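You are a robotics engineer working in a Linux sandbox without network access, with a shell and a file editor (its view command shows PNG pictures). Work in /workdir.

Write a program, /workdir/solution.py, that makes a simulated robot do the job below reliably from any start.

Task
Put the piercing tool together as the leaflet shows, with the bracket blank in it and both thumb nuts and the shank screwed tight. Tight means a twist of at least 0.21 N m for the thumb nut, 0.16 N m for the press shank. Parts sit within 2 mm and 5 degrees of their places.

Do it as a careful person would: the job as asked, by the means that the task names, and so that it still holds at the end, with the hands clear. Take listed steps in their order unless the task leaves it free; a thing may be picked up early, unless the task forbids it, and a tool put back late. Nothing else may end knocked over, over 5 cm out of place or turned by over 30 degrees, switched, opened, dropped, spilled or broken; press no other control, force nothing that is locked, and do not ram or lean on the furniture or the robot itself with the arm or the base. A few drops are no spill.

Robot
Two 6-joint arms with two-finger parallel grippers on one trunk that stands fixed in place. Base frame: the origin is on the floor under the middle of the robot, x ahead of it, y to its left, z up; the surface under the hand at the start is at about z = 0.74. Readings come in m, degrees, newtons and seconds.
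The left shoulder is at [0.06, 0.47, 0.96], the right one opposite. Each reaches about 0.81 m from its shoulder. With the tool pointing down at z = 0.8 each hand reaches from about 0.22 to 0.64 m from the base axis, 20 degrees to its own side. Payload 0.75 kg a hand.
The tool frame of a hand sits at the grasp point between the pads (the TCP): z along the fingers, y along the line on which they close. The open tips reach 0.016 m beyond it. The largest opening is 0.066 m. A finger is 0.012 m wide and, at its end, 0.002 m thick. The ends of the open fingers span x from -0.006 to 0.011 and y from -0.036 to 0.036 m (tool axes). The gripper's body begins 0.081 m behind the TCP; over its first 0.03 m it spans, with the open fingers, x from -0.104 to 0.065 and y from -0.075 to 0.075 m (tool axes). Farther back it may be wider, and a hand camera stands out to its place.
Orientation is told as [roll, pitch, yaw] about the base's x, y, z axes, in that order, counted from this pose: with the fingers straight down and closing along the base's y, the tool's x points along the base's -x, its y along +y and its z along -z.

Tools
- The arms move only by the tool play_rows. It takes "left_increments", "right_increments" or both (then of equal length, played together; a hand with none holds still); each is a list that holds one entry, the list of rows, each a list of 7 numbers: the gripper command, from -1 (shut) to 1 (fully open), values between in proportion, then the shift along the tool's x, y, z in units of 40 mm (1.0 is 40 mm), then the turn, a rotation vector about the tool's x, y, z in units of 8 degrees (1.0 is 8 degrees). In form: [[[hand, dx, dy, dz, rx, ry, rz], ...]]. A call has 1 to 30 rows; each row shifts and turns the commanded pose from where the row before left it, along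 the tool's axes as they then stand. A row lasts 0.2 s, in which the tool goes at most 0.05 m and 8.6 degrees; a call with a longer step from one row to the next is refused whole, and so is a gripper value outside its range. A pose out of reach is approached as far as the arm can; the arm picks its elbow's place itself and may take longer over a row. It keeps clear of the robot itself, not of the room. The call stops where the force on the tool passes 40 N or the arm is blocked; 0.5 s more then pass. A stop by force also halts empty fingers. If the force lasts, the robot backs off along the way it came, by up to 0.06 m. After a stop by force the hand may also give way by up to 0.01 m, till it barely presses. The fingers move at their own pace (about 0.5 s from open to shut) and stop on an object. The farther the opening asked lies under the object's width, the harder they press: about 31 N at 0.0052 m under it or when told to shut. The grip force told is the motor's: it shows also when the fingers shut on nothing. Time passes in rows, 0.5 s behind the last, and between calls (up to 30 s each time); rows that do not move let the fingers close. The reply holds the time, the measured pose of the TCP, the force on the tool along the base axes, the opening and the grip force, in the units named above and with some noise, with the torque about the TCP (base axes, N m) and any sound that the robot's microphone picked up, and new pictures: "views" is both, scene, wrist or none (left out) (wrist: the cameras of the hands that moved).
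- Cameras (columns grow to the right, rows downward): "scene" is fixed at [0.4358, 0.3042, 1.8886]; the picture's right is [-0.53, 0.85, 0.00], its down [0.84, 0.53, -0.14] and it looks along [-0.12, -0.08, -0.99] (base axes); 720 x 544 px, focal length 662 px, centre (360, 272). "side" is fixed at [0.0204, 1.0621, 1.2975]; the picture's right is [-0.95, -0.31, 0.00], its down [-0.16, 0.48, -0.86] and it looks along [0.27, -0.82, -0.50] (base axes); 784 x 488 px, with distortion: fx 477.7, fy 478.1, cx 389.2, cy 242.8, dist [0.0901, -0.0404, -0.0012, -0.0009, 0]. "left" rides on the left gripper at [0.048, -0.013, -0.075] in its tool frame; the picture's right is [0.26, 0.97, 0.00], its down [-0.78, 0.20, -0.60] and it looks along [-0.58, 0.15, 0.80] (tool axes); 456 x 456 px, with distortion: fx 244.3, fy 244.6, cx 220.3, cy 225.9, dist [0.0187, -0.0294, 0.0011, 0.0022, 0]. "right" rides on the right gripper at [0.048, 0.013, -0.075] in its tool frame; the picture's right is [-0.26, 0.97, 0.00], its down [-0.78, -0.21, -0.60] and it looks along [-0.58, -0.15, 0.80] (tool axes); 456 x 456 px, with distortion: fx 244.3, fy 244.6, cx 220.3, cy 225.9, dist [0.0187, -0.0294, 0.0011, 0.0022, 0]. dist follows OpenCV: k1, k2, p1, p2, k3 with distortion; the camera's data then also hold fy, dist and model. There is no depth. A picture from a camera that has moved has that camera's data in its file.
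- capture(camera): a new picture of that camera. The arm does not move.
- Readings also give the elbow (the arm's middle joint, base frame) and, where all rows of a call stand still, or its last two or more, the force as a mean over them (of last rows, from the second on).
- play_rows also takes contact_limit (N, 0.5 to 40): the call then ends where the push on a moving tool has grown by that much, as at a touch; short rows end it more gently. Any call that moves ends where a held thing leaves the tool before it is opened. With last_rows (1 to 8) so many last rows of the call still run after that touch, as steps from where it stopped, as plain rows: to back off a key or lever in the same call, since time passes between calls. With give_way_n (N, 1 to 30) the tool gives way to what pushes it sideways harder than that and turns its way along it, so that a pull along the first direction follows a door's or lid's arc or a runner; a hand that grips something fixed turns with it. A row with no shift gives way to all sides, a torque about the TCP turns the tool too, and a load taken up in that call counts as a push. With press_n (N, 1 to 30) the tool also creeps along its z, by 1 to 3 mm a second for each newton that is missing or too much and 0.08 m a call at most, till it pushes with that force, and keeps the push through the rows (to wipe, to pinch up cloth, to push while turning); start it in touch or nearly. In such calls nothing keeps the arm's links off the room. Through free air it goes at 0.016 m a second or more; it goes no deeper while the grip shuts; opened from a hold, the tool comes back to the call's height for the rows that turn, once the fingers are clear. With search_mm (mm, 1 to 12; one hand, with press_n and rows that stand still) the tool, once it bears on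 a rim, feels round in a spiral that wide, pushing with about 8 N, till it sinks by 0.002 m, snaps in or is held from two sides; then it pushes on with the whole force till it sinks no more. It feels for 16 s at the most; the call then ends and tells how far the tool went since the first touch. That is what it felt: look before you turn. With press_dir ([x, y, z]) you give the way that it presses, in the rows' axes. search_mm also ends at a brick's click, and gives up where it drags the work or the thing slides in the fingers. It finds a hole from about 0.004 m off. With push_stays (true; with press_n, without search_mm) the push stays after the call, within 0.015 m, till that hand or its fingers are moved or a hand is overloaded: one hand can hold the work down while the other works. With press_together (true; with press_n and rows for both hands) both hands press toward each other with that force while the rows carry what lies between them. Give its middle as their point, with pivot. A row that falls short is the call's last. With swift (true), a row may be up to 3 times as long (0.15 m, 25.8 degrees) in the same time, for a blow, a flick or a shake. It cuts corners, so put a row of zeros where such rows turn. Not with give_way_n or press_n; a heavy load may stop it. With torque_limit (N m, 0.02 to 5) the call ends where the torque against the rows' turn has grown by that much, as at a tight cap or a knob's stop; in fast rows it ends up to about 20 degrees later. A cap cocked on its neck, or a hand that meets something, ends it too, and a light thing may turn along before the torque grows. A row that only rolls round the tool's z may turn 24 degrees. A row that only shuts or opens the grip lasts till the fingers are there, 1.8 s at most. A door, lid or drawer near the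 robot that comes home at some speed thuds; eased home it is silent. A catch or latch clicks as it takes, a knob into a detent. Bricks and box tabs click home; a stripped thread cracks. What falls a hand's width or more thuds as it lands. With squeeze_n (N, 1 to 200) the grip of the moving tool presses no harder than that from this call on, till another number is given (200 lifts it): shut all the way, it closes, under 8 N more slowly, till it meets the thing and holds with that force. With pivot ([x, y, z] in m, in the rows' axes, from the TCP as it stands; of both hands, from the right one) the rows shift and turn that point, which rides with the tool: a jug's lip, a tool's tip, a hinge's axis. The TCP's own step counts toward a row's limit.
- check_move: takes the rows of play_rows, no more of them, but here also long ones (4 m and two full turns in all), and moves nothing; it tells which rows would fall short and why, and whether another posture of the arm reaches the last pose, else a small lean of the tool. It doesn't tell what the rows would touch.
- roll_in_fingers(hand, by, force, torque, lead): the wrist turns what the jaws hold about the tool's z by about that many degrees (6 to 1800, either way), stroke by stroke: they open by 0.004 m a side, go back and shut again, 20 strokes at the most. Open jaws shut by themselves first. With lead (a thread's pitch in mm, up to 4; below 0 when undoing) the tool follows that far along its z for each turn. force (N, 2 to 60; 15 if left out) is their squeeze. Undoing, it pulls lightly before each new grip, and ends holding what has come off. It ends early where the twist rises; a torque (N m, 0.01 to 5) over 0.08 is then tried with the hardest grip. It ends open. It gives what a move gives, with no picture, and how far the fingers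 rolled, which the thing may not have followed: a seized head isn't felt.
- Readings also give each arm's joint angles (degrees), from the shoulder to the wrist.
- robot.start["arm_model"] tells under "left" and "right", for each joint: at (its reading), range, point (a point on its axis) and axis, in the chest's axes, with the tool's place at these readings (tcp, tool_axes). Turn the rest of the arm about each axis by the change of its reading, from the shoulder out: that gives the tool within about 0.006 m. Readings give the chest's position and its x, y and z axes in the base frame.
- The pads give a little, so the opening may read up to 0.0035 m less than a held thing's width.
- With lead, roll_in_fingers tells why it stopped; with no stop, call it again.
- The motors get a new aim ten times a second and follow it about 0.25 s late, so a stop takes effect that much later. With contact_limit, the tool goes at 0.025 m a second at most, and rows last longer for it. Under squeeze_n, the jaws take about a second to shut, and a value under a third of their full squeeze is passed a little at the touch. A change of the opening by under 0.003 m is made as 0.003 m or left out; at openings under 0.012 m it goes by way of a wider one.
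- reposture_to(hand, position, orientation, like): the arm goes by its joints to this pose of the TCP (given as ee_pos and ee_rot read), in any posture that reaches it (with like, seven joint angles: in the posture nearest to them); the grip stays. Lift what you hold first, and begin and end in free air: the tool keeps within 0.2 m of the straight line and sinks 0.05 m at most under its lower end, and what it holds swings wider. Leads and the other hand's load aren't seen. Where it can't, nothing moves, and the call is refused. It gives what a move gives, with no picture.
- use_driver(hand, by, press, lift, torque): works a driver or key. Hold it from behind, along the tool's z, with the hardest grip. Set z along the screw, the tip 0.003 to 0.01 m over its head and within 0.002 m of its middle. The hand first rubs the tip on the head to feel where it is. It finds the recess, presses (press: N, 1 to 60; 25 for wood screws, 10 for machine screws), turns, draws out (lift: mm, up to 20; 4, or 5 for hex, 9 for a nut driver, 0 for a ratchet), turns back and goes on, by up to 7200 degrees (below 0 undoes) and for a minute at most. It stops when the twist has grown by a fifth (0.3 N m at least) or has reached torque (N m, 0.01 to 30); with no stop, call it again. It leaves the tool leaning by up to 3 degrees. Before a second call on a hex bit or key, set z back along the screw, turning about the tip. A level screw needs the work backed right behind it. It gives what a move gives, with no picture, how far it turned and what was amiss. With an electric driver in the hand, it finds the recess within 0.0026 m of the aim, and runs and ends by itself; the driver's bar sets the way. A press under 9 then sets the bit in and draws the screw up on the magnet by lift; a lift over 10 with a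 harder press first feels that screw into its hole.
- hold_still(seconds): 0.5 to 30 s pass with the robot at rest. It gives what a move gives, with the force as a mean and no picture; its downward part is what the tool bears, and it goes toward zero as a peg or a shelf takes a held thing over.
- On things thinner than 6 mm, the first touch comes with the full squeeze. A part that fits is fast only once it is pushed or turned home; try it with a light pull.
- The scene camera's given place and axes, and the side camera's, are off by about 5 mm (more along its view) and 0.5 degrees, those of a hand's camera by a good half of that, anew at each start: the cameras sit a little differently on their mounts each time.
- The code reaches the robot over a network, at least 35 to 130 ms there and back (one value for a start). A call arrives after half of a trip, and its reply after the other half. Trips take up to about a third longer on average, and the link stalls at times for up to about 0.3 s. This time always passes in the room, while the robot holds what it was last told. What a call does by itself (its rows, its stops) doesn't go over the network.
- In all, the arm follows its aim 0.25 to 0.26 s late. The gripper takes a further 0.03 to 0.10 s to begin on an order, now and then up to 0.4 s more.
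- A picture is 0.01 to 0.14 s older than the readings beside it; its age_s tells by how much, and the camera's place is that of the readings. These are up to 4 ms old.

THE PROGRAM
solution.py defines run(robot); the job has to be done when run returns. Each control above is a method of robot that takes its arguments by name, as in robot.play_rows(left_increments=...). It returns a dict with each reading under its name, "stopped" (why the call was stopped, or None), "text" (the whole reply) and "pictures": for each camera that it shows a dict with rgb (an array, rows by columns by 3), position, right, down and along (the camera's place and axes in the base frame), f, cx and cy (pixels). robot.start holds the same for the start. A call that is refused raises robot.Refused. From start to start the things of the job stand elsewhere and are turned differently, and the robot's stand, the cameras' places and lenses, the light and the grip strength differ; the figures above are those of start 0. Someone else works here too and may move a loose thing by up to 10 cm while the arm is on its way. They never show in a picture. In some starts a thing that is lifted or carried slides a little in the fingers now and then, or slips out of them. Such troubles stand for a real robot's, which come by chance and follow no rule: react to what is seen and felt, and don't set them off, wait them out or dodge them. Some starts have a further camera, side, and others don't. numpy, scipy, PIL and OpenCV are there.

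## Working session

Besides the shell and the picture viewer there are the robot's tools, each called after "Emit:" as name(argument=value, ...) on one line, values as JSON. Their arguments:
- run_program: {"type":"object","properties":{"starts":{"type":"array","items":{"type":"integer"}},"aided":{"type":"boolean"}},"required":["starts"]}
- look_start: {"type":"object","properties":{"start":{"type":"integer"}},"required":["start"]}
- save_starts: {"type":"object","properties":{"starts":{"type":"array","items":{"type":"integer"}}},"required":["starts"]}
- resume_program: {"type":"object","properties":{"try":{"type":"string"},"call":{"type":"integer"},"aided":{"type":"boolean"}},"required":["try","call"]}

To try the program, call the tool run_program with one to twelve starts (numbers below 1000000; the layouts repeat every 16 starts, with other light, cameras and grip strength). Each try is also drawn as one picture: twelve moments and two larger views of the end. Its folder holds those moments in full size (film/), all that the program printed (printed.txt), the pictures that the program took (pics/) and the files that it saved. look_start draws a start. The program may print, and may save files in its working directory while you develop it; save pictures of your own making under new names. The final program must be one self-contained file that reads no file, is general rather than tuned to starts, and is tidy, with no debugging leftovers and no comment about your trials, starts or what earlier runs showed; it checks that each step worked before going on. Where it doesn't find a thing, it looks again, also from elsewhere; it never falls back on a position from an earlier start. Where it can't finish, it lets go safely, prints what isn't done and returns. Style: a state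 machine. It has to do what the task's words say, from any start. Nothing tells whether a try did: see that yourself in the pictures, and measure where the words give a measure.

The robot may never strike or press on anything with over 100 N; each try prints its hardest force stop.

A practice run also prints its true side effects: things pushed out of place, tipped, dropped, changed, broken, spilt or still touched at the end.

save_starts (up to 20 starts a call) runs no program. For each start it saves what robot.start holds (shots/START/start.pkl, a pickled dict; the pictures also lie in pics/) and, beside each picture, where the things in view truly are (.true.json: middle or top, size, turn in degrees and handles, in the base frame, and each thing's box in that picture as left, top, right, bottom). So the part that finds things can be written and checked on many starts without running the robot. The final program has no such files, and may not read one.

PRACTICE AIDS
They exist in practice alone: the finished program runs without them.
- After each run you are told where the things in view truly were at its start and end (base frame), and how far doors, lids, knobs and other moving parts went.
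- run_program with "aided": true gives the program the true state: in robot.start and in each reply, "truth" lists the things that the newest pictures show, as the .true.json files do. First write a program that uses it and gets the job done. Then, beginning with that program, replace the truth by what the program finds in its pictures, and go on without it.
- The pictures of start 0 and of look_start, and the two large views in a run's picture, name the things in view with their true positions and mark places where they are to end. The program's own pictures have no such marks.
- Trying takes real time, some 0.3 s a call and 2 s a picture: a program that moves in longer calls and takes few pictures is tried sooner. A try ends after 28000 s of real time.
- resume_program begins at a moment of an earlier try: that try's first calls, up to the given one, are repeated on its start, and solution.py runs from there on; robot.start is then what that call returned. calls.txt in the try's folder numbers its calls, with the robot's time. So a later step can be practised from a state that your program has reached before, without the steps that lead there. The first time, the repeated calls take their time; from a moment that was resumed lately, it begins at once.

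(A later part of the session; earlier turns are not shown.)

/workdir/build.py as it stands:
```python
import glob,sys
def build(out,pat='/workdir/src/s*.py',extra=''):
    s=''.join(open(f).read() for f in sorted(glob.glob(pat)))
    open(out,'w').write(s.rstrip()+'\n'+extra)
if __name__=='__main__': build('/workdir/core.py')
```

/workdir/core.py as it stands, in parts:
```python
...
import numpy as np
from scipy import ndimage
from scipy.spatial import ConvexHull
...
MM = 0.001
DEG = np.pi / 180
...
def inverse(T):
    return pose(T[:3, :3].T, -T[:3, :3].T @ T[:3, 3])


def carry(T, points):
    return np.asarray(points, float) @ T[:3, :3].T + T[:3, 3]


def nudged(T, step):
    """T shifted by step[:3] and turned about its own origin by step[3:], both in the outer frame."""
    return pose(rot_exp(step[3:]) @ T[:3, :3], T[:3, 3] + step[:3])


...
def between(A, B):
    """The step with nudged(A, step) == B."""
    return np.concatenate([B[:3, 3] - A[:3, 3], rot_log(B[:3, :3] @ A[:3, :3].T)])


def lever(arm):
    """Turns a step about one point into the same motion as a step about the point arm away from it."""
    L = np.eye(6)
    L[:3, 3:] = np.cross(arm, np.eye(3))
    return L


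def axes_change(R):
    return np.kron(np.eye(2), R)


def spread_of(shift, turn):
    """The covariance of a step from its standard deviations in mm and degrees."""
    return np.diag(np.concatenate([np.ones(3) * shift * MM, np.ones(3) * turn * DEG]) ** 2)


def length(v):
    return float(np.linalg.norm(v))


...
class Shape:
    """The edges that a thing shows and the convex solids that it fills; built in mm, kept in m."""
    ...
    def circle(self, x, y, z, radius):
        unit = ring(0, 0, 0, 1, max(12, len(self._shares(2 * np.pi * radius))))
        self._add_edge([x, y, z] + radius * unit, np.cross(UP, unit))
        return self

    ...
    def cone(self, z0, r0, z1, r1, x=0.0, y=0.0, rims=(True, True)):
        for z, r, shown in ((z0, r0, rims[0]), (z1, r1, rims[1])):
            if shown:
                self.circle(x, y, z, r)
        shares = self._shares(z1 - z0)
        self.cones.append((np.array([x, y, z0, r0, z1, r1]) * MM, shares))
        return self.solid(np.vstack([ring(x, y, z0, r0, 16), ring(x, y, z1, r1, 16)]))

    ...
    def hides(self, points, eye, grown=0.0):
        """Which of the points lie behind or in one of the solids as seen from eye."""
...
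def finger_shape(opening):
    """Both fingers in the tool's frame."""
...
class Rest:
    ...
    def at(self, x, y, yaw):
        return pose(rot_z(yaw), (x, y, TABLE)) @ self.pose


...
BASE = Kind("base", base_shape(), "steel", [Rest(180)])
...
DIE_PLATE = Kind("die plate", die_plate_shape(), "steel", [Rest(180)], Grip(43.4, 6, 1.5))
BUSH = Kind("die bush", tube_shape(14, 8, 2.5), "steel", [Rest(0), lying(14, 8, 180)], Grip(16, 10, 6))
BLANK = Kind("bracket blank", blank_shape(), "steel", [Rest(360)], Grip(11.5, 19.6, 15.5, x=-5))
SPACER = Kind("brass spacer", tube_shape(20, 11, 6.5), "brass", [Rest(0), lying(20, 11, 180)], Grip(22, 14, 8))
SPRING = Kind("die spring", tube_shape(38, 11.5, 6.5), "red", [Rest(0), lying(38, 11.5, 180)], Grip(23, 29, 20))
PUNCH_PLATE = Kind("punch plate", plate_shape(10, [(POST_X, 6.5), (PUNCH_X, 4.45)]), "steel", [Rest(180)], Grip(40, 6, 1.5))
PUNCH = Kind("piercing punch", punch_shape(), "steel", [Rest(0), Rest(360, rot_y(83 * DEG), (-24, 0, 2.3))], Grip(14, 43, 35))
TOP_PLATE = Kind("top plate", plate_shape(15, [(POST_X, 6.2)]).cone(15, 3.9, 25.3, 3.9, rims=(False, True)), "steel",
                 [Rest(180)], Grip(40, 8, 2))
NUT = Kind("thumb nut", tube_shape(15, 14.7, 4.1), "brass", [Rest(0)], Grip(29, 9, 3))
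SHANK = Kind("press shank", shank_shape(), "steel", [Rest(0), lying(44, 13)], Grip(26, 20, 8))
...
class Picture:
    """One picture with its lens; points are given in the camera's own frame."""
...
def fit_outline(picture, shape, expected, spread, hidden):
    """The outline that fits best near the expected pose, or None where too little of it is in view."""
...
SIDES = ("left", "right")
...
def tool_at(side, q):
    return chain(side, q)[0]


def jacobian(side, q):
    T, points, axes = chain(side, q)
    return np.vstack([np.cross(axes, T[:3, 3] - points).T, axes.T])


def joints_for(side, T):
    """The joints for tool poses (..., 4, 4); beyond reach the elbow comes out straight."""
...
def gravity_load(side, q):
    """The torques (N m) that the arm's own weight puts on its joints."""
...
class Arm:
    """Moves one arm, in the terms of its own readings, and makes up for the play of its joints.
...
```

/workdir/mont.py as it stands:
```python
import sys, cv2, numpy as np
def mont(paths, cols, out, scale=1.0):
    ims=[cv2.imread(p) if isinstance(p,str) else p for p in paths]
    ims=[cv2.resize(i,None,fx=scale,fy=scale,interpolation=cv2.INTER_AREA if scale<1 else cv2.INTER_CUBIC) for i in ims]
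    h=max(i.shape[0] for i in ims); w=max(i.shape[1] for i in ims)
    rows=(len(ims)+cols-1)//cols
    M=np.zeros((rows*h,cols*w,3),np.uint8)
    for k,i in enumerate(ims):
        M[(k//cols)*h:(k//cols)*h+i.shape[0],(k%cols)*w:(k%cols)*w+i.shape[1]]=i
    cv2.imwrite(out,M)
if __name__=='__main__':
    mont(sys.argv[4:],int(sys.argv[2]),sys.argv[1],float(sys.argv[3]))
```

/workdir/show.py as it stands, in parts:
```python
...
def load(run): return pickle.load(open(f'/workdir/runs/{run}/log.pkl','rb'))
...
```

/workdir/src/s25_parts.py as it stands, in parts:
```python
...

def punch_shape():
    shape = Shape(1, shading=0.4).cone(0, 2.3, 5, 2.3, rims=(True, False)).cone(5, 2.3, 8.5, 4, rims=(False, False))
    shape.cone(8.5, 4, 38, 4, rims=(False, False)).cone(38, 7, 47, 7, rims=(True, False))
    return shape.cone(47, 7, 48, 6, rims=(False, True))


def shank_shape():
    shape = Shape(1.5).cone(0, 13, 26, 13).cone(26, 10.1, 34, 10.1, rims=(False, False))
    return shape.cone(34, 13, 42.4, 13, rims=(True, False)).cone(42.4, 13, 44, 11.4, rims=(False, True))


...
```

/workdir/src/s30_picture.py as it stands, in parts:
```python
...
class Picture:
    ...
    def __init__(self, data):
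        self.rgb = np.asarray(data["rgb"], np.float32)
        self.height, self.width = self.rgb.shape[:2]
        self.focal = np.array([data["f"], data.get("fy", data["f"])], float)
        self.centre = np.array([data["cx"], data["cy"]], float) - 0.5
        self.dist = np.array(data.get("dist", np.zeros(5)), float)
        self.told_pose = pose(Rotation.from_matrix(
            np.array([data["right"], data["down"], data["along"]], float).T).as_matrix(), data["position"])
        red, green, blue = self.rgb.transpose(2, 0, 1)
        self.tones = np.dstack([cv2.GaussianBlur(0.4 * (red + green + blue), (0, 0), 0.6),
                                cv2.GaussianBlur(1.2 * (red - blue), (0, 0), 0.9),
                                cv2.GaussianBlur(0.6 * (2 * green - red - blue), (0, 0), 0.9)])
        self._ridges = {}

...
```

View /workdir/v/a.png

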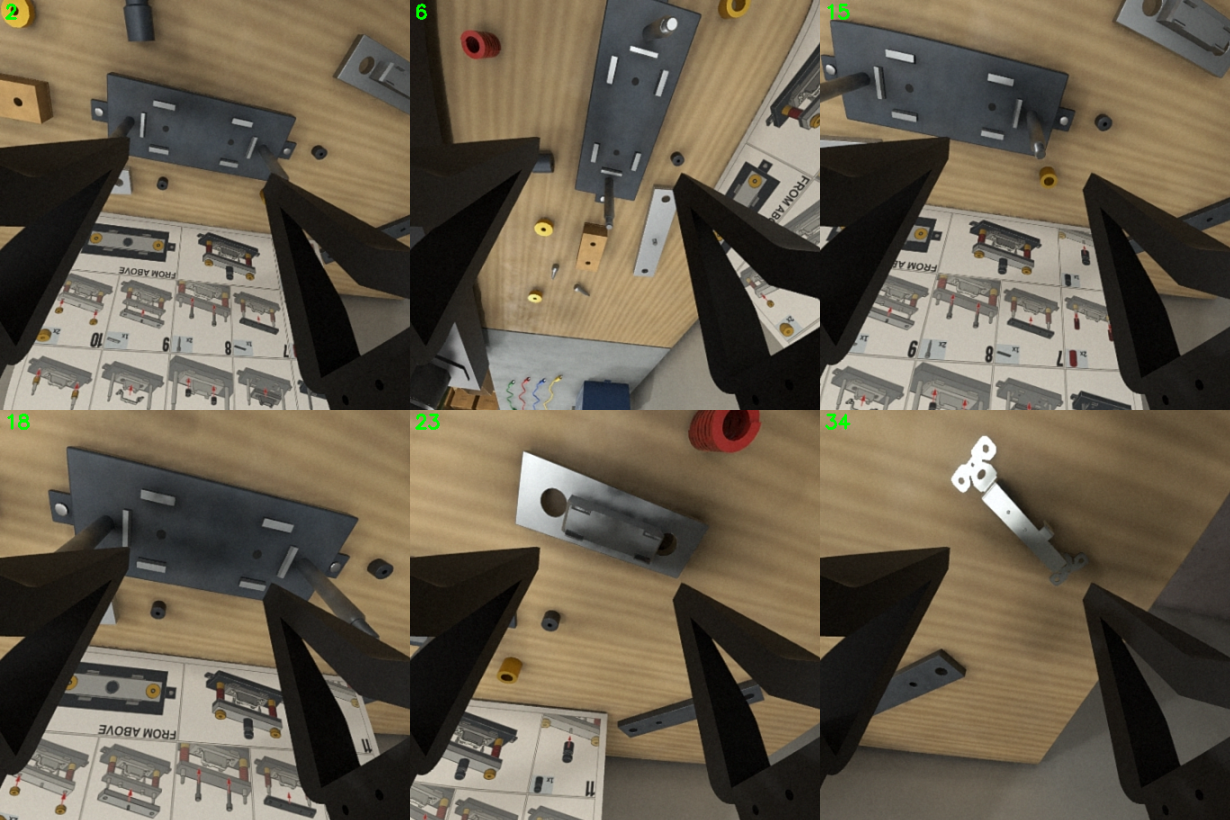

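```bash
cd /workdir; sed -i 's/^from scipy import ndimage/from scipy import linalg, ndimage/' src/s10_geometry.py
cat > src/s44_belief.py <<'E'
# ------------------------------------------------------------------ what is believed about poses

class Belief:
    """A Kalman filter over the arms' errors, the cameras' mounts and the things' poses."""

    def __init__(self):
        self.members = []
        self.spread = np.zeros((0, 0))

    def _slot(self, member):
        start = sum(other.size for other in self.members[:self.members.index(member)])
        return slice(start, start + member.size)

    def add(self, member, spread):
        self.members.append(member)
        self.spread = linalg.block_diag(self.spread, spread)

    def remove(self, member):
        slot = self._slot(member)
        self.spread = np.delete(np.delete(self.spread, slot, 0), slot, 1)
        self.members.remove(member)

    def rows_of(self, member):
        return np.eye(member.size, len(self.spread), self._slot(member).start)

    def spread_along(self, rows):
        return rows @ self.spread @ rows.T

    def redefine(self, member, rows, noise):
        """From now on the member's error is what rows make of all errors, with some noise."""
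        slot, shared = self._slot(member), rows @ self.spread
        self.spread[slot], self.spread[:, slot] = shared, shared.T
        self.spread[slot, slot] = shared @ rows.T + noise

    def update(self, rows, information, pull):
        shared = self.spread @ rows.T
        gain = shared @ np.linalg.inv(np.eye(len(rows)) + information @ rows @ shared)
        self.spread -= gain @ information @ shared.T
        self.spread = (self.spread + self.spread.T) / 2
        step = gain @ pull
        for member in self.members:
            member.correct(step[self._slot(member)])


class Room:
    """The robot's base frame."""

    def __init__(self, belief):
        self.belief, self.pose = belief, np.eye(4)

    def rows(self):
        return np.zeros((6, len(self.belief.spread)))


class Frame:
    """A pose that is fixed to a parent; rows() tells how it depends on the belief's errors."""
    size = 6

    def __init__(self, parent, local, spread):
        self.belief, self.parent, self.local = parent.belief, parent, local
        self.belief.add(self, spread)

    @property
    def pose(self):
        return self.parent.pose @ self.local

    def rows(self):
        R = self.parent.pose[:3, :3]
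        return lever(R @ self.local[:3, 3]) @ self.parent.rows() + axes_change(R) @ self.belief.rows_of(self)

    def correct(self, step):
        self.local = nudged(self.local, step)

    def seen_from(self, other):
        T, C = self.pose, other.pose
        return inverse(C) @ T, axes_change(C[:3, :3].T) @ (self.rows() - lever(T[:3, 3] - C[:3, 3]) @ other.rows())

    def attach(self, parent):
        """Keeps its pose and goes with another parent from now on."""
        local, rows = self.seen_from(parent)
        self.belief.redefine(self, rows, 0)
        self.parent, self.local = parent, local

    def put(self, parent, local, spread):
        self.belief.redefine(self, 0 * self.belief.rows_of(self), spread)
        self.parent, self.local = parent, local

    def loosen(self, spread):
        self.belief.redefine(self, self.belief.rows_of(self), spread)


E
cat > src/s47_hand.py <<'E'
# ------------------------------------------------------------------ where a hand truly is

JOINT_ERRORS = np.array([0.6, 0.6, 0.6, 1.5, 1.5, 2.5]) * DEG
JOINT_GIVE = np.array([0.0, 0.1, 0.15, 0.5, 0.5, 0.0]) * DEG  # for each N m
DRIFT, DRIFT_RANGE = spread_of(0.8, 0.25), 0.08


class Hand(Arm):
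    """An arm with its errors: an offset and some give in each joint, and a drift that changes along the way."""
    size = 18

    def __init__(self, robot, side, belief):
        self.belief, self.errors = belief, np.zeros(18)
        self.read_pose = None
        belief.add(self, linalg.block_diag(np.diag(JOINT_ERRORS ** 2), np.diag(JOINT_GIVE ** 2), DRIFT))
        super().__init__(robot, side)
        mount = inverse(self.read_pose) @ Picture(robot.start["pictures"][side]).told_pose
        self.camera = Frame(self, mount, spread_of(2.5, 0.3))
        self.held = None

    def note(self, reply):
        super().note(reply)
        before, self.read_pose = self.read_pose, tool_at(self.side, self.joints)
        if before is not None:
            step = between(before, self.read_pose)
            self.forget_drift(length(step[:3]) + 0.1 * length(step[3:]))

    def forget_drift(self, way):
        kept = np.concatenate([np.ones(12), np.full(6, np.exp(-way / DRIFT_RANGE))])
        self.belief.redefine(self, kept[:, None] * self.belief.rows_of(self),
                             linalg.block_diag(np.zeros((12, 12)), (1 - kept[-1] ** 2) * DRIFT))
        self.correct((kept - 1) * self.errors)

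    def correct(self, step):
        self.errors = self.errors + step
        self.__dict__.pop("pose", None)

    def joint_errors(self, q):
        return self.errors[:6] + self.errors[6:12] * gravity_load(self.side, q)

    @property
    def true_joints(self):
        return self.joints + self.joint_errors(self.joints)

    @functools.cached_property
    def pose(self):
        return nudged(tool_at(self.side, self.true_joints), self.errors[12:])

    def rows(self):
        J = jacobian(self.side, self.true_joints)
        return np.hstack([J, J * gravity_load(self.side, self.joints), np.eye(6)]) @ self.belief.rows_of(self)

    def reading_at(self, T):
        """The joints' readings at which the tool truly is at T."""
        q = joints_for(self.side, nudged(T, -self.errors[12:]))
        return q - self.joint_errors(q)


E
cat > t_ekf.py <<'E'
import build; build.build('core.py')
from core import *
import pickle,sys,time
from mont import mont
np.set_printoptions(precision=2,suppress=True,linewidth=170)
U=np.array([1e3]*3+[1/DEG]*3)
L=pickle.load(open('runs/003_start0/log.pkl','rb'))
class R: start=L[0]['o']
B=Belief();room=Room(B);H={s:Hand(R,s,B) for s in SIDES}
def th(k,x,y,yaw,rest=0,s=4,a=3):
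    f=Frame(room,k.rests[rest].at(x,y,yaw*DEG),spread_of(np.array([s,s,.1]),np.array([.05,.05,a])));f.shape=k.shape;f.name=k.name;return f
T=dict(base=th(BASE,.386,.15,-90,s=12),die=th(DIE_PLATE,.278,.358,-97),blank=th(BLANK,.284,.63,57+int(sys.argv[1])),pplate=th(PUNCH_PLATE,.507,.517,135),tplate=th(TOP_PLATE,.487,-.025,98),
  punch=th(PUNCH,.392,-.214,46+180*int(sys.argv[2]),1,a=6),nut=th(NUT,.294,-.249,0,a=0),shank=th(SHANK,.284,.074,13+180*int(sys.argv[3]),1,s=6,a=6),
  bush=th(BUSH,.378,.321,0,a=0),spring=th(SPRING,.215,.401,0,a=0),spacer=th(SPACER,.458,.281,0,a=0))
Q=spread_of(.15,.15)
def observe(h,P,f,shape,others):
    E,rows=f.seen_from(h.camera);S=B.spread_along(rows)+Q;C=h.camera.pose
    def hidden(pts):
        m=np.zeros(len(pts),bool)
        for sh,To,g in others:
            X=inverse(To)@C;m|=sh.hides(carry(X,pts),X[:3,3],g)
        return m
    o=fit_outline(P,shape,E,S,hidden)
    if o is None: return None
    if o.share>.3:
        D=np.linalg.inv(np.eye(6)+o.information@Q);B.update(rows,D@o.information,D@o.pull)
    o.inn=axes_change(C[:3,:3])@between(E,o.pose)*U
    return o
I=[]
for i,l in enumerate(L[1:],1):
    h=H[l['h']];h.note(l['o'])
    if not l['o'].get('pictures'): continue
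    P=Picture(l['o']['pictures'][h.side]);t0=time.process_time();fs=finger_shape(h.opening);out=[];os_=[]
    if l['tag']=='finger' or i in(2,3,132,133):
        f=Frame(h,np.eye(4),spread_of(.1,.1));o=observe(h,P,f,fs,[]);B.remove(f);out.append(f'fingers {o.share:.2f} {o.inn[:3]}');os_.append(o)
    tags=[{'post':'base'}.get(l['tag'],l['tag'])]+(['bush','spring','spacer'] if l['tag']=='die' else [])
    for n in tags:
        if n not in T: continue
        o=observe(h,P,T[n],T[n].shape,[(fs,h.pose,2*MM)]+[(x.shape,x.pose,.3*MM) for x in T.values() if x is not T[n]])
        if o: out.append(f'{n} {o.share:.2f} d{length(o.deviation):.1f}'+(f' {o.inn.round(1)}' if n==tags[0] else ''));os_.append(o)
    if len(sys.argv)<5 or l['tag'] in sys.argv[4:]: print(i,' | '.join(out),'%.2fs'%(time.process_time()-t0))
    a=cv2.resize(P.rgb[:,:,::-1].astype(np.uint8),None,fx=2,fy=2,interpolation=cv2.INTER_CUBIC)
    for o in os_:
        for p,fd in zip(o.pixels,o.found): cv2.circle(a,tuple(np.round(2*p+.5).astype(int)),1,(0,255,0) if fd>.4 else (0,0,255),-1)
    cv2.imwrite(f'v/e{i}.png',a)
for s in SIDES: print(s,H[s].errors[:12]/DEG,between(inverse(tool_at(s,Arm(R,s).joints))@Picture(R.start['pictures'][s]).told_pose,H[s].camera.local)*U)
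E
python t_ekf.py 0 0 0
```

```text
2 fingers 0.79 [-0.91  0.47 -1.32] | base 0.85 d1.1 [-1.3  2.4 -0.4 -0.7  0.8  2.2] 0.44s
3 fingers 0.80 [-0.01 -0.01 -0.01] | base 0.84 d3.0 [-1.2  2.4 -0.9  0.7 -0.7  0.1] 0.14s
4 base 0.90 d1.5 [ 0.  -1.3  0.8 -0.3  0.1 -0.3] 0.13s
5 base 0.85 d1.3 [-0.6  0.1 -0.6  0.1 -0.2  0. ] 0.11s
6 base 0.88 d1.7 [-0.7  0.1  0.4  0.3 -0.2 -0. ] 0.11s
7 base 0.85 d1.4 [-0.3  0.6  0.3  0.3 -0.2 -0.1] 0.14s
8 base 0.88 d1.4 [-0.9  0.   0.4  0.1 -0.   0.2] 0.11s
9 base 0.88 d0.9 [-1.1 -0.2 -0.2  0.   0.1 -0.1] 0.11s
10 base 0.89 d1.0 [-0.4 -0.9  0.  -0.2  0.2 -0.1] 0.12s
11 base 0.87 d1.6 [-1.1 -1.8 -0.  -0.3 -0.  -0.1] 0.14s
12 base 0.83 d1.0 [-0.8  0.2  0.2 -0.1  0.1  0.1] 0.13s
13 base 0.81 d1.4 [ 0.1  0.3  0.7 -0.2 -0.2  0. ] 0.11s
15 base 0.81 d1.9 [-0.2  0.3 -1.5  0.  -0.2 -0.1] 0.14s
16 base 0.80 d1.0 [ 0.5  0.1 -0.4 -0.1 -0.1 -0. ] 0.13s
17 base 0.82 d0.9 [ 0.6 -0.4  0.1 -0.  -0.2  0.1] 0.13s
18 base 0.72 d1.5 [-0.6 -0.  -1.  -0.   0.1 -0.1] 0.14s
19 base 0.69 d0.6 [-0.2  0.2  0.   0.   0.1 -0. ] 0.13s
21 base 0.88 d1.2 [-0.  -1.1  0.3 -0.1  0.2 -0.2] 0.12s
23 die 0.66 d3.4 [-1.6  0.2  0.8  0.4  1.  -0.5] | bush 0.79 d0.5 | spring 0.76 d2.1 | spacer 0.95 d0.5 0.33s
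24 die 0.85 d2.1 [-0.5  0.1  0.1 -0.3 -0.4  0.1] | bush 0.81 d0.9 | spring 0.75 d3.4 | spacer 0.98 d3.6 0.19s
25 die 0.74 d2.2 [-0.5 -0.6  0.7 -0.4  0.4 -0.2] | bush 0.80 d0.6 | spacer 0.92 d1.1 0.13s
26 die 0.87 d2.0 [-0.6 -0.5  0.3 -0.5  0.   0.2] | bush 0.78 d1.6 | spring 0.78 d3.2 0.15s
27 die 0.73 d3.2 [ 0.  -0.3  0.6 -0.1  0.9  0.1] | bush 0.76 d0.4 | spring 0.97 d1.5 | spacer 0.90 d1.6 0.14s
28 die 0.83 d2.4 [-0.5  0.3  0.5  0.4 -0.5  0. ] | bush 0.79 d2.2 | spring 0.72 d2.2 0.14s
29 die 0.74 d5.3 [-0.4  0.1  1.  -0.1 -1.4  0.2] | spring 0.70 d1.8 0.12s
30 die 0.86 d1.7 [ 0.1  0.3 -0.2  0.5 -0.1 -0.1] | bush 0.77 d2.1 | spring 0.69 d1.7 0.14s
31 die 0.84 d1.1 [ 0.2 -0.2  0.3  0.  -0.1  0.1] | bush 0.79 d2.2 | spring 0.69 d2.0 0.14s
32 die 0.60 d3.1 [ 1.2 -0.3  0.1 -0.3 -0.9 -0.2] | bush 0.74 d1.4 | spacer 0.95 d4.6 0.13s
34 blank 0.87 d1.5 [-2.6  2.3  1.  -0.1  0.  -0.2] 0.25s
35 blank 0.89 d1.1 [ 0.1 -0.3  0.6  0.1  0.   0.1] 0.12s
36 blank 0.94 d1.3 [ 0.  -0.1  0.5 -0.3 -0.1 -0.1] 0.10s
37 blank 0.94 d1.2 [-0.1 -0.5  0.6 -0.2  0.2 -0.1] 0.11s
38 blank 0.94 d1.4 [-0.3  0.1  0.9 -0.1 -0.1  0.1] 0.10s
39 blank 0.90 d1.0 [-0.2 -0.3  0.4  0.1  0.2  0.1] 0.11s
40 blank 0.90 d1.9 [-0.1 -0.1  0.7  0.4  0.2 -0.1] 0.10s
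41 blank 0.90 d0.7 [ 0.   0.   0.2  0.   0.1 -0.2] 0.11s
42 blank 0.87 d1.0 [-0.3 -0.1  0.1  0.1 -0.   0.2] 0.11s
43 blank 0.91 d1.2 [-0.2 -0.1  0.7 -0.  -0.2 -0.1] 0.11s
45 pplate 0.93 d2.4 [-1.5  1.6 -1.1  0.4 -0.4 -0.5] 0.25s
46 pplate 0.91 d2.6 [ 0.3  0.6 -0.9  0.7 -0.1  0. ] 0.11s
47 pplate 0.89 d1.8 [ 0.3  1.  -0.7  0.3 -0.2 -0. ] 0.12s
49 fingers 0.74 [-0.12 -0.05 -0.01] 0.11s
50 fingers 0.78 [-0.04 -0.02 -0.12] 0.11s
51 fingers 0.79 [-0.14 -0.05  0.21] 0.11s
52 fingers 0.76 [-0.03 -0.03  0.06] 0.11s
53 fingers 0.77 [-0.1   0.09  0.04] 0.11s
54 fingers 0.75 [-0.12 -0.01  0.06] 0.11s
55 fingers 0.47 [ 0.31 -0.07  0.13] 0.11s
111  0.00s
132 fingers 0.74 [-1.02 -0.16  1.95] | base 0.83 d2.5 [  3.7 -31.1 -19.   -4.2   1.1  -1.9] 0.36s
133 fingers 0.80 [ 0.   -0.   -0.08] | base 0.14 d1.9 [ 0.  -1.9  0.4 -0.2  0.1 -0.2] 0.16s
134 base 0.34 d4.1 [ 2.3  9.5  5.1  0.6 -0.  -0.1] 0.16s
135  0.00s
136  0.00s
137  0.00s
138  0.00s
139 punch 0.14 d2.1 [-7.1 -5.6 -0.3  0.  -0.  -0.9] 0.25s
140 punch 0.09 d1.9 [-5.7 -3.2 -0.3 -0.   0.1 -6.8] 0.25s
141 punch 0.11 d2.0 [-4.1 -7.8 -0.2 -0.1  0.1  1.4] 0.23s
142 punch 0.15 d2.4 [-10.7  -0.   -0.7   0.    0.1  -0.5] 0.24s
143 nut 0.73 d1.5 [ 4.3  3.   1.2  0.3 -0.4  0.1] 0.21s
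144 nut 0.72 d1.0 [ 0.3  0.4  0.5  0.3  0.  -0. ] 0.12s
145 nut 0.75 d0.5 [ 0.2 -0.1 -0.  -0.1  0.1 -0. ] 0.10s
146 nut 0.75 d2.0 [-1.2  1.5 -0.7  0.3  0.1  0.1] 0.10s
147 shank 0.39 d2.2 [ 3.1  7.4 -0.   0.2 -0.6  1.2] 0.24s
148 shank 0.38 d1.1 [-0.1  0.8  0.4  0.1 -0.2 -0.2] 0.12s
149 shank 0.40 d3.0 [-0.3 -2.1  1.1 -0.  -0.6 -0.4] 0.12s
150 shank 0.41 d3.0 [ 2.1  0.6  0.8  0.1 -0.9 -0.1] 0.11s
152 tplate 0.88 d5.6 [ 3.7  9.3  4.3  0.7 -1.2 -0.2] 0.23s
153 tplate 0.90 d4.0 [ 0.2 -1.8  3.   0.1 -0.4 -0.1] 0.12s
left [-0.1   0.05  0.16  0.17  0.28  2.06  0.   -0.02 -0.    0.17  0.02  0.  ] [-0.78 -0.47 -1.23 -0.1  -0.04  0.15]
right [ 0.26 -0.36  0.88  1.5  -3.23 -1.37  0.   -0.14  0.25  0.49  0.4   0.  ] [-1.22  0.07  1.72 -0.16  0.17  0.15]
```

```bash
cd /workdir; cat > m.py <<'E'
import sys,cv2,os
from mont import mont
# m.py cols scale item[:x0,y0,x1,y1] ...
if os.path.exists('v/a.png'): os.remove('v/a.png')
I=[]
for a in sys.argv[3:]:
    p,_,b=a.partition(':');i=cv2.imread(p if '.' in p else f'v/e{p}.png')
    if b: x0,y0,x1,y1=map(int,b.split(','));i=i[y0:y1,x0:x1]
    I.append(i)
mont(I,int(sys.argv[1]),'v/a.png',float(sys.argv[2]))
E
python m.py 3 .5 132 133 134 139 147 152
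```

```text
(no output)
```

View /workdir/v/a.png

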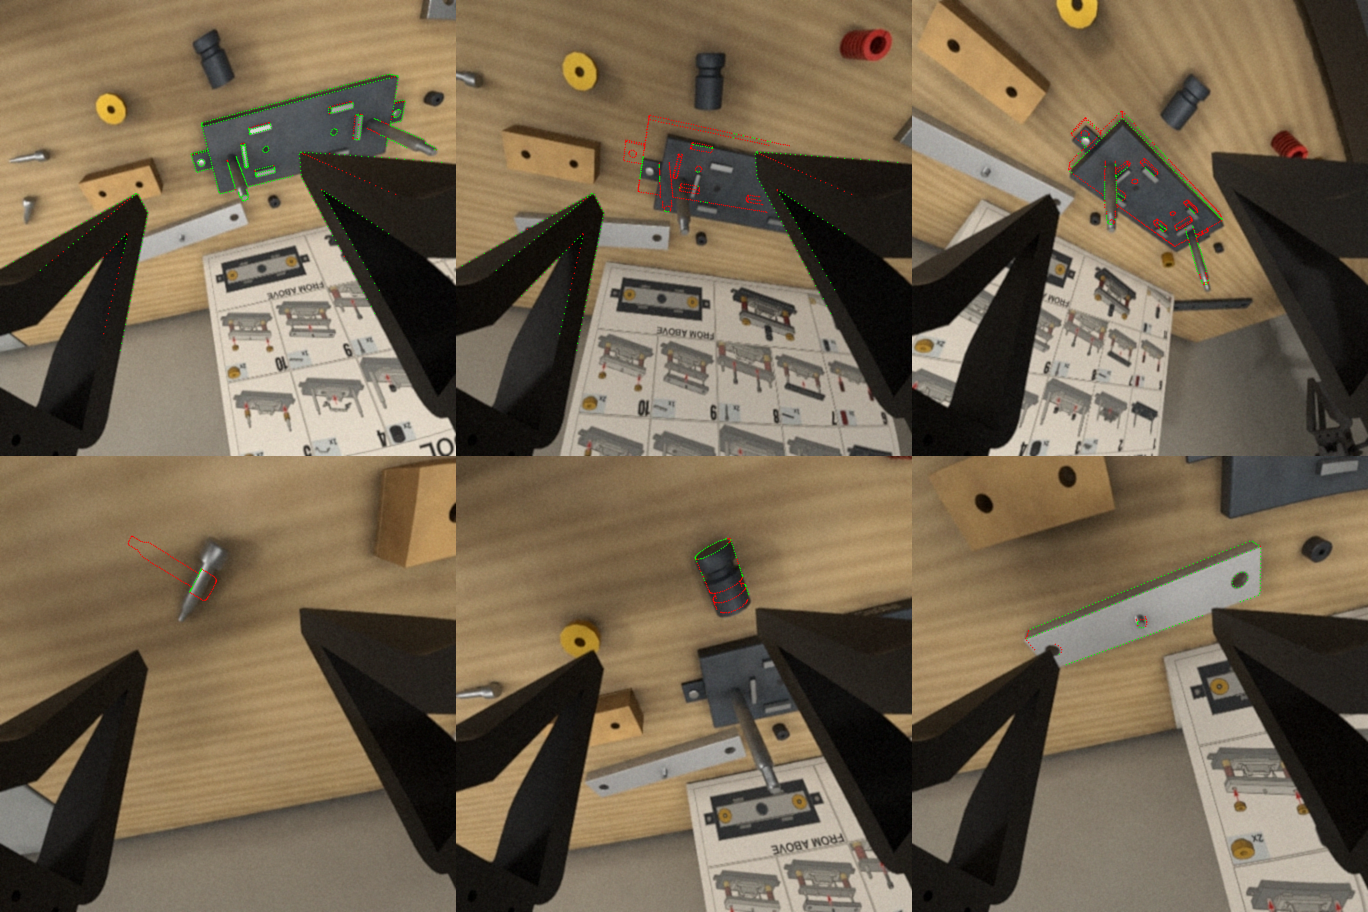

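```bash
cd /workdir; sed -n '1,/^I=\[\]/p' t_ekf.py > t_err.py; cat >> t_err.py <<'E'
# absolute pose error per view from base fits with wide priors
base=BASE.rests[0].at(.386,.15,-90*DEG)
def absolute(i,guess):
    l=L[i];h=H[l['h']];h.note(l['o']);P=Picture(l['o']['pictures'][h.side]);fs=finger_shape(h.opening);M=h.camera.local
    def hidden(pts): return fs.hides(carry(M,pts),M[:3,3],4*MM)
    best=None;rng=np.random.default_rng(0)
    for k in range(14):
        Tt=nudged(h.read_pose,guess+(k>0)*np.r_[rng.normal(0,6*MM,3),rng.normal(0,2*DEG,3)]);E=inverse(Tt@M)@base
        o=fit_outline(P,BASE.shape,E,spread_of(8,1),hidden)
        if o and (best is None or o.share>best.share): best=o
        if best and best.share>.75: break
    o=fit_outline(P,BASE.shape,best.pose,spread_of(8,2),hidden)
    Tt=base@inverse(o.pose)@inverse(M);e=between(h.read_pose,Tt)
    print(i,l['h'],'%.2f'%o.share,'q',(h.joints/DEG).round(0),'world',(e*U).round(1),'tool',(axes_change(h.read_pose[:3,:3].T)@e*U).round(1),'dq',(np.linalg.solve(jacobian(h.side,h.joints),e)/DEG).round(1));return e
g=np.zeros(6)
for i in (2,6,13): absolute(i,g)
for i in (132,133,134,135,136,137,138,147,148,149,150,152,153):
    try: absolute(i,g)
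    except Exception as e: print(i,'x')
E
python t_err.py 0 0 0
```

```text
2 left 0.85 q [-50.  18.  87.   0.  76. -50.] world [-1.8 -4.1  0.8  0.7 -0.9 -2.2] tool [ 1.8 -4.1 -0.8 -0.8 -0.9  2.2] dq [-1.1  0.3 -0.6  1.2  0.3  0.8]
6 left 0.88 q [-45.  16.  90.   1.  75.  44.] world [ 0.9 -3.4  0.6  0.4  0.1 -2.1] tool [-3.4  0.9 -0.6  0.1  0.4  2.1] dq [-0.3  0.7 -1.2  0.2  0.8  1.8]
13 left 0.80 q [ -49.   26.   75.    1.   80. -138.] world [ 2.3 -3.4 -0.   0.8  0.3 -2.2] tool [ 3.3 -2.3 -0.  -0.2 -0.8  2.2] dq [-0.2  1.4 -2.2  0.3  1.6  2. ]
132 right 0.84 q [ 63.  57.  15.   0. 107.  63.] world [-2.5  6.7  9.   4.4 -1.1  1.9] tool [ 2.5  6.8 -8.9 -4.4 -1.1 -1.9] dq [  0.2 -22.   42.2   1.  -24.6  -1.5]
133 right 0.81 q [ 63.  59.  13.   0. 108.  37.] world [ -5.8  -0.  -12.3   0.8   0.4   1.8] tool [ 5.2  2.5 12.3 -0.9 -0.  -1.8] dq [  0.3 -45.3  93.5   0.7 -48.7  -1.4]
134 right 0.79 q [62. 32. 68. -0. 71.  1.] world [-4.2  1.9  0.7  2.5 -0.4  1. ] tool [ 0.3  4.6 -0.8 -1.  -2.4 -0.9] dq [ 0.1 -1.9  3.3  1.  -3.9 -1.1]
135 right 0.77 q [54. 34. 77.  0. 68. 53.] world [-6.8  2.9  0.2  1.8 -2.5  0.4] tool [ 6.7  3.  -0.2 -1.8 -2.5 -0.4] dq [ 1.2 -2.3  4.1 -1.  -4.7  1.2]
136 right 0.78 q [53. 34. 78.  0. 67. -7.] world [-2.3  1.5 -0.6  2.6 -0.6  0.7] tool [-0.1  2.8  0.6 -0.8 -2.5 -0.7] dq [-0.1 -1.6  3.   1.2 -3.8 -1.4]
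137 right 0.93 q [ 53.  34.  77.   0.  68. 103.] world [-3.  -0.9 -1.7  3.1 -1.1  0.8] tool [ 1.3 -2.9  1.7 -2.9  1.7 -0.8] dq [-0.2 -2.4  4.7  1.1 -5.4 -1.4]
138 right 0.80 q [ 60.  30.  91. -16.  52.  70.] world [-5.5  2.4  0.1  1.5 -0.7  0.6] tool [ 5.3  2.4 -1.4 -1.6 -0.7 -0.2] dq [ 0.7 -1.   2.  -0.4 -2.5  0.9]
147 right 0.81 q [66. 44. 61. -0. 74. 66.] world [-3.6  0.8 -6.1  2.8 -1.3  1. ] tool [ 3.7  0.7  6.1 -2.8 -1.3 -1. ] dq [ 0.4 -2.4  5.7 -0.1 -6.4 -0.6]
148 right 0.83 q [66. 44. 61. -0. 74.  6.] world [-4.3  1.8 -1.2  2.6 -0.1  0.8] tool [ 0.6  4.6  1.2 -1.2 -2.3 -0.8] dq [ 0.1 -2.   4.   1.  -4.4 -0.9]
149 right 0.88 q [ 66.  45.  58.   0.  75. 115.] world [-4.9  1.4 -4.2  2.5 -1.2  0.9] tool [ 4.2 -2.9  4.2 -2.5  1.1 -0.9] dq [ 0.6 -2.3  5.2 -0.1 -5.7 -0.3]
150 right 0.83 q [ 73.  42.  71. -16.  64.  80.] world [-4.1  0.9 -1.6  2.1  0.6  1.4] tool [ 4.3  0.9  0.5 -2.4  0.6 -0.8] dq [-0.  -1.5  3.   0.9 -3.7 -0.9]
152 right 0.88 q [51. 45. 56. -7. 71. 52.] world [-2.1 -0.1  0.2  2.4 -0.4  1.3] tool [ 2.1 -0.  -0.6 -2.6 -0.5 -0.9] dq [-0.3 -2.4  4.5  1.2 -4.4 -1.3]
153 right 0.85 q [47. 41. 65. -0. 63.  7.] world [-1.1  3.5  5.3  0.4 -1.   0.9] tool [-2.3  3.4 -4.9  0.2 -1.  -1. ] dq [ 0.5 -0.7  0.3 -0.4 -0.6 -0.4]
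```

```bash
cd /workdir; python - <<'E'
import pickle
L=pickle.load(open('runs/003_start0/log.pkl','rb'))
import numpy as np
for i in (132,133,134,135,136,137,138,147,148,149,150,152,153):
    o=L[i]['o'];print(i,o['t'],o['pictures']['right'].get('age_s'),np.round((np.array(o['right_ee_pos'])-L[i]['p'])*1e3,1),o['right_contact_force'],o['stopped'],[l for l in o['text'].split('\n') if not l.startswith(('t:','left','right','chest'))])
E
sed -e 's/^JOINT_ERRORS.*/JOINT_ERRORS = np.array([0.8, 1.2, 2.0, 2.0, 3.0, 2.5]) * DEG/' -i src/s47_hand.py
sed -e "s/tags=\[{'post':'base'}.get(l\['tag'\],l\['tag'\])\]/tags=['base']*(i>133 and l['tag']!='base')+[{'post':'base'}.get(l['tag'],l['tag'])]/" -e "s/if not l\['o'\].get('pictures'): continue/if not l['o'].get('pictures') or i in (132,133): continue/" -e 's/i in(2,3,132,133)/i in(2,3,134,135)/' -e 's/.392,-.214,46+/.392,-.214,136+/' -i t_ekf.py; python t_ekf.py 0 0 1 | tail -22
```

```text
132 192.4 0.049 [ -2.9 -25.7   9.8] [-0.3, -1.3, -0.3] None []
133 194.0 0.031 [-6.2 -3.7 -1. ] [-0.5, -1.7, -0.8] None []
134 195.9 0.043 [-20.6  -3.8 -10.4] [2.4, 5.0, -0.1] None []
135 198.4 0.035 [ 1.   3.4 12.7] [-0.5, -0.4, 0.9] None []
136 200.8 0.049 [0.5 2.8 8.8] [0.6, 1.2, 0.6] None []
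137 204.7 0.03 [ 2.9 -2.  10.3] [-1.9, -3.9, 0.2] None []
138 207.0 0.045 [ 3.6 -1.6  0.8] [2.2, 2.7, -1.7] None []
147 230.1 0.034 [ 3.1 -3.  10.5] [-2.2, -4.2, 0.4] None []
148 232.5 0.049 [0.6 0.5 7.4] [1.4, 1.8, 0.1] None []
149 236.4 0.029 [ 2.2 -0.9 12. ] [0.0, 0.2, 0.8] None []
150 238.6 0.044 [ 2.9 -1.8 -0.8] [1.4, 6.0, -1.6] None []
152 242.4 0.042 [-3.1  0.8  8.8] [-3.2, -4.2, -0.3] None []
153 244.3 0.023 [-0.4  0.1 -1. ] [3.5, 4.3, -0.6] None []
111  0.00s
134 fingers 0.75 [-0.51 -1.2   1.71] | base 0.78 d1.8 [  7.6 -15.7  -9.4  -2.5   0.5  -1.1] 0.40s
135 fingers 0.77 [-0.02  0.01  0.03] | base 0.78 d0.8 [-0.3  0.   0.7 -0.1 -0.1  0. ] 0.13s
136 base 0.77 d1.2 [ 0.1  0.5 -1.1 -0.3 -0.  -0. ] 0.13s
137 base 0.93 d1.1 [ 0.8  0.2 -0.8 -0.3  0.  -0. ] 0.11s
138 base 0.80 d2.7 [-2.1  0.3  2.3  0.8  0.2  0.5] 0.11s
139 punch 0.32 d1.2 0.28s
140 base 0.96 d0.9 [-1.7 -0.3 -1.3 -0.1  0.   0.2] | punch 0.39 d1.7 0.26s
141 punch 0.45 d2.4 0.12s
142 punch 0.38 d2.8 0.12s
143 nut 0.74 d1.0 0.22s
144 base 0.72 d1.8 [ 0.8  1.2 -1.8 -0.   0.2 -0. ] | nut 0.72 d1.2 0.15s
145 nut 0.74 d0.6 0.11s
146 nut 0.76 d1.1 0.11s
147 base 0.86 d2.2 [ 0.5  0.4  0.9 -0.1  0.3 -0.2] | shank 0.91 d0.6 0.21s
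148 base 0.82 d0.6 [-0.1  0.2 -0.2 -0.1  0.1  0.1] | shank 0.91 d0.4 0.17s
149 base 0.87 d2.6 [-0.1 -0.2  0.8  0.2  0.6 -0. ] | shank 0.90 d1.5 0.12s
150 base 0.84 d1.1 [-0.   0.2  0.8  0.2 -0.2 -0.1] | shank 0.87 d2.8 0.13s
152 base 0.88 d2.1 [ 1.1  2.  -0.7 -0.  -0.1 -0.1] | tplate 0.94 d2.9 0.17s
153 base 0.82 d3.5 [-0.5  1.1  1.2  0.9  0.2 -0.1] | tplate 0.90 d2.8 0.18s
left [ 0.43 -0.09  0.31  0.19  0.24  2.13  0.   -0.01 -0.    0.18  0.02  0.  ] [-0.78 -0.46 -1.22 -0.1  -0.04  0.15]
right [ 0.3  -0.85  0.8   1.05 -2.6  -1.38  0.    0.04  0.01  0.14  0.23  0.  ] [-0.98  0.16  1.88 -0.11 -0.    0.19]
```

```bash
cd /workdir; python - <<'E'
import cv2,numpy as np
from mont import mont
import pickle
L=pickle.load(open('runs/003_start0/log.pkl','rb'))
I=[];J=[]
for i in (139,140,141,142):
    e=cv2.imread(f'v/e{i}.png');m=((e==[0,0,255]).all(2)|(e==[0,255,0]).all(2));m[330:]=0
    if i==140: m[:,620:]=0
    ys,xs=np.nonzero(m);x,y=int(np.median(xs)),max(int(np.median(ys)),110)
    I.append(cv2.resize(e[y-110:y+110,x-110:x+110],None,fx=1.5,fy=1.5,interpolation=cv2.INTER_NEAREST))
    a=L[i]['o']['pictures']['right']['rgb'][:,:,::-1];J.append(cv2.resize(np.ascontiguousarray(a[y//2-55:y//2+55,x//2-55:x//2+55]),None,fx=3,fy=3,interpolation=cv2.INTER_CUBIC))
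mont(I+J,4,'v/a.png',1)
E
```

```text
(no output)
```

View /workdir/v/a.png

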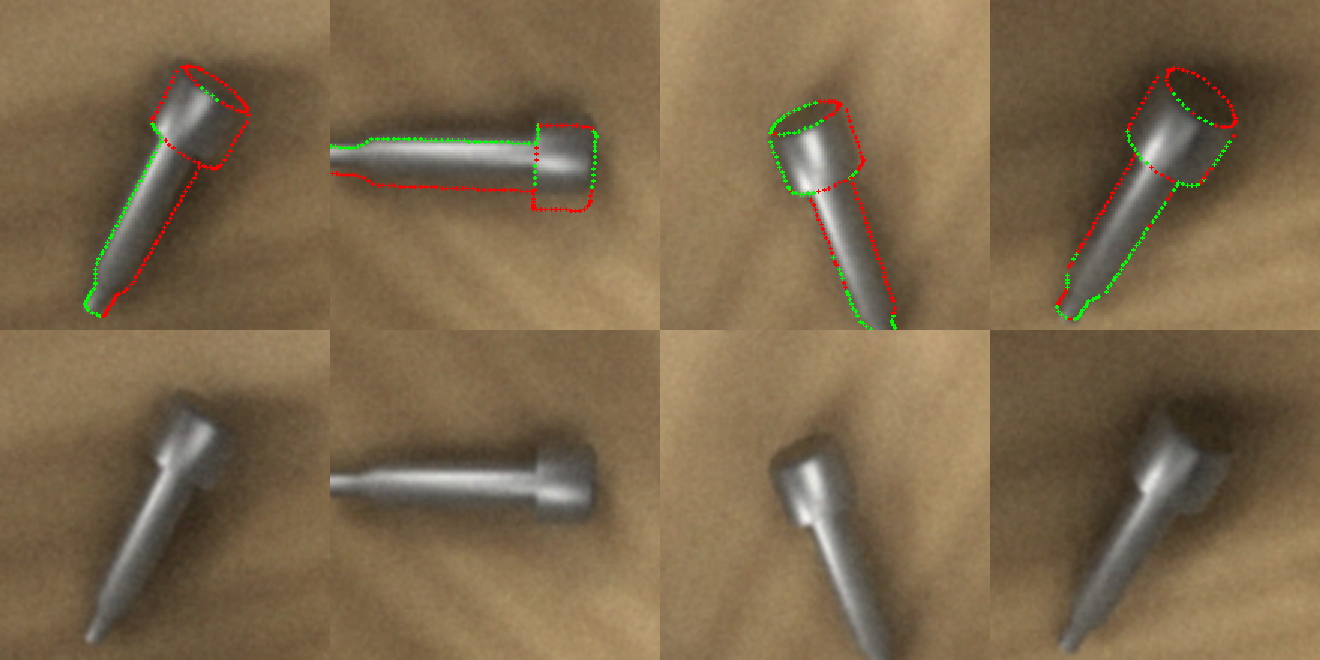

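```bash
cd /workdir; python - <<'E'
import cv2,numpy as np
from mont import mont
import pickle
L=pickle.load(open('runs/003_start0/log.pkl','rb'))
I=[];J=[]
for i in (139,140,141,142):
    e=cv2.imread(f'v/e{i}.png');m=((e==[0,0,255]).all(2)|(e==[0,255,0]).all(2));m[330:]=0
    if i==140: m[:,620:]=0
    ys,xs=np.nonzero(m);x,y=int(np.median(xs)),max(int(np.median(ys)),110)
    a=cv2.GaussianBlur(L[i]['o']['pictures']['right']['rgb'].astype(np.float32),(0,0),.8)
    w=np.log((a[...,0]+8)/(a[...,2]+8))
    w=cv2.resize(w[y//2-55:y//2+55,x//2-55:x//2+55],None,fx=3,fy=3,interpolation=cv2.INTER_CUBIC);w=np.dstack([np.clip(w*300+30,0,255).astype(np.uint8)]*3)
    k=cv2.resize(m[y-110:y+110,x-110:x+110].astype(np.uint8),None,fx=1.5,fy=1.5,interpolation=cv2.INTER_NEAREST)>0;w[k]=[0,0,255];I.append(w)
mont(I,4,'v/a.png',1)
E
```

```text
(no output)
```

View /workdir/v/a.png

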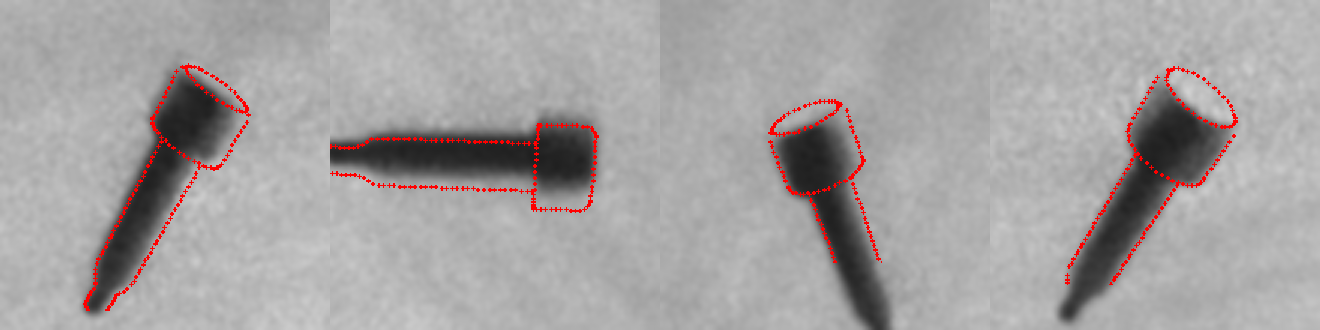

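```bash
cd /workdir; python - <<'E'
import re
p='src/s30_picture.py';s=open(p).read()
s=s.replace('''        red, green, blue = self.rgb.transpose(2, 0, 1)
        self.tones = np.dstack([cv2.GaussianBlur(0.4 * (red + green + blue), (0, 0), 0.6),
                                cv2.GaussianBlur(1.2 * (red - blue), (0, 0), 0.9),
                                cv2.GaussianBlur(0.6 * (2 * green - red - blue), (0, 0), 0.9)])
''','''        red, green, blue = np.log(cv2.GaussianBlur(self.rgb, (0, 0), 0.9) + 25).transpose(2, 0, 1)
        self.tones = np.dstack([cv2.GaussianBlur(0.4 * self.rgb.sum(2), (0, 0), 0.6),
                                130 * (red - blue), 65 * (2 * green - red - blue)])
''')
open(p,'w').write(s)
p='src/s25_parts.py';s=open(p).read()
a=s.index('def punch_shape');b=s.index('def shank_shape')
s=s[:a]+'''def punch_shape():
    """A little slimmer than it is: its polished flanks mirror what lies around it."""
    shape = Shape(1, shading=0.3).cone(0, 2.1, 5, 2.1, rims=(True, False)).cone(5, 2.1, 9, 3.5, rims=(False, False))
    return shape.cone(9, 3.5, 38, 3.5, rims=(False, False)).cone(38, 6.2, 47.5, 6.2)


'''+s[b:]
open(p,'w').write(s)
E
python t_ekf.py 0 0 1 | cut -c1-110 | awk 'NR%3==0 || /punch/'; python t_ekf.py 180 1 1 blank punch | cut -c1-60
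```

```text
4 base 0.90 d6.8 [-2.   2.3  0.5 -2.6  0.6 -0.6] 0.17s
7 base 0.86 d1.8 [-0.   1.   0.9  0.  -0.1 -0.2] 0.12s
10 base 0.89 d1.4 [-0.   0.5  0.2 -0.2  0.3 -0.1] 0.12s
13 base 0.81 d1.9 [ 0.5  0.6  0.6 -0.3 -0.2 -0. ] 0.12s
17 base 0.82 d0.9 [ 0.7 -0.3  0.2  0.  -0.2  0.1] 0.13s
21 base 0.88 d1.5 [-0.2 -0.1  0.3 -0.1  0.3 -0.2] 0.12s
25 die 0.74 d2.2 [-0.6 -0.6  0.9 -0.4  0.4 -0.3] | bush 0.80 d1.0 | spacer 0.81 d0.8 0.14s
28 die 0.84 d2.0 [-0.5  0.2  0.7  0.4 -0.3  0.1] | bush 0.79 d2.2 | spring 0.63 d2.8 0.14s
31 die 0.85 d1.0 [ 0.1 -0.1  0.4 -0.  -0.1  0.1] | bush 0.79 d2.0 | spring 0.62 d2.3 0.14s
35 blank 0.91 d1.2 [ 0.2 -0.3  0.7  0.1  0.   0.2] 0.12s
38 blank 0.95 d1.4 [-0.3  0.1  1.  -0.1 -0.1  0.1] 0.10s
41 blank 0.92 d0.8 [ 0.  -0.1  0.3 -0.   0.  -0.2] 0.11s
45 pplate 0.96 d2.5 [-1.   2.1 -0.8  0.4 -0.5 -0.5] 0.26s
49 fingers 0.83 [-0.07  0.01 -0.02] 0.11s
52 fingers 0.79 [-0.01 -0.    0.08] 0.11s
55 fingers 0.46 [0.29 0.03 0.13] 0.11s
135 fingers 0.80 [0.01 0.04 0.03] | base 0.83 d1.4 [ 0.1  0.2  1.6 -0.1 -0.  -0. ] 0.12s
138 base 0.79 d2.5 [-1.2  0.2  2.3  0.8  0.   0.2] 0.11s
139 punch 0.53 d2.4 0.28s
140 base 0.95 d0.6 [-1.2  0.2  0.2  0.   0.   0.1] | punch 0.49 d2.5 0.24s
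141 punch 0.53 d2.2 0.11s
142 punch 0.48 d1.4 0.12s
144 base 0.71 d1.7 [ 0.4  0.9 -2.2 -0.1  0.3 -0. ] | nut 0.72 d1.3 0.15s
147 base 0.85 d2.8 [ 0.5  0.4  1.2 -0.2  0.4 -0.2] | shank 0.93 d0.3 0.19s
150 base 0.83 d0.9 [ 0.2  0.2  0.9  0.1 -0.2 -0.1] | shank 0.88 d2.8 0.13s
left [ 0.48  0.01  0.24  0.13  0.3   2.34  0.   -0.02 -0.02  0.07  0.11  0.  ] [-0.87 -0.44 -1.22 -0.06  0.01 
34 blank 0.86 d1.9 [-2.8  2.8  1.3 -0.2  0.1 -0.2] 0.25s
35 blank 0.86 d1.4 [ 0.2 -0.4  0.6  0.2 -0.1  0.2] 0.12s
36 blank 0.91 d1.2 [ 0.  -0.   0.7 -0.2 -0.  -0.1] 0.10s
37 blank 0.89 d1.1 [-0.1 -0.4  0.7 -0.   0.1 -0.1] 0.11s
38 blank 0.91 d1.4 [-0.3  0.2  1.  -0.1 -0.1  0.1] 0.10s
39 blank 0.87 d0.9 [-0.3 -0.4  0.5  0.   0.1  0.1] 0.11s
40 blank 0.84 d2.0 [-0.  -0.1  0.7  0.5  0.2 -0.1] 0.10s
41 blank 0.87 d0.8 [ 0.  -0.   0.3 -0.1  0.  -0.2] 0.11s
42 blank 0.85 d0.9 [-0.3 -0.   0.   0.  -0.   0.2] 0.11s
43 blank 0.88 d1.4 [-0.2 -0.1  0.7  0.  -0.3 -0. ] 0.11s
139 punch 0.40 d1.8 0.24s
140 base 0.96 d0.9 [-1.7 -0.2 -1.1 -0.1  0.1  0.2] | punch 0
141 punch 0.35 d3.3 0.11s
142 punch 0.34 d2.2 0.11s
left [ 0.46  0.    0.25  0.13  0.3   2.33  0.   -0.02 -0.02 
right [ 0.29 -1.06  0.88  0.97 -2.63 -1.31  0.    0.05  0.02
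```

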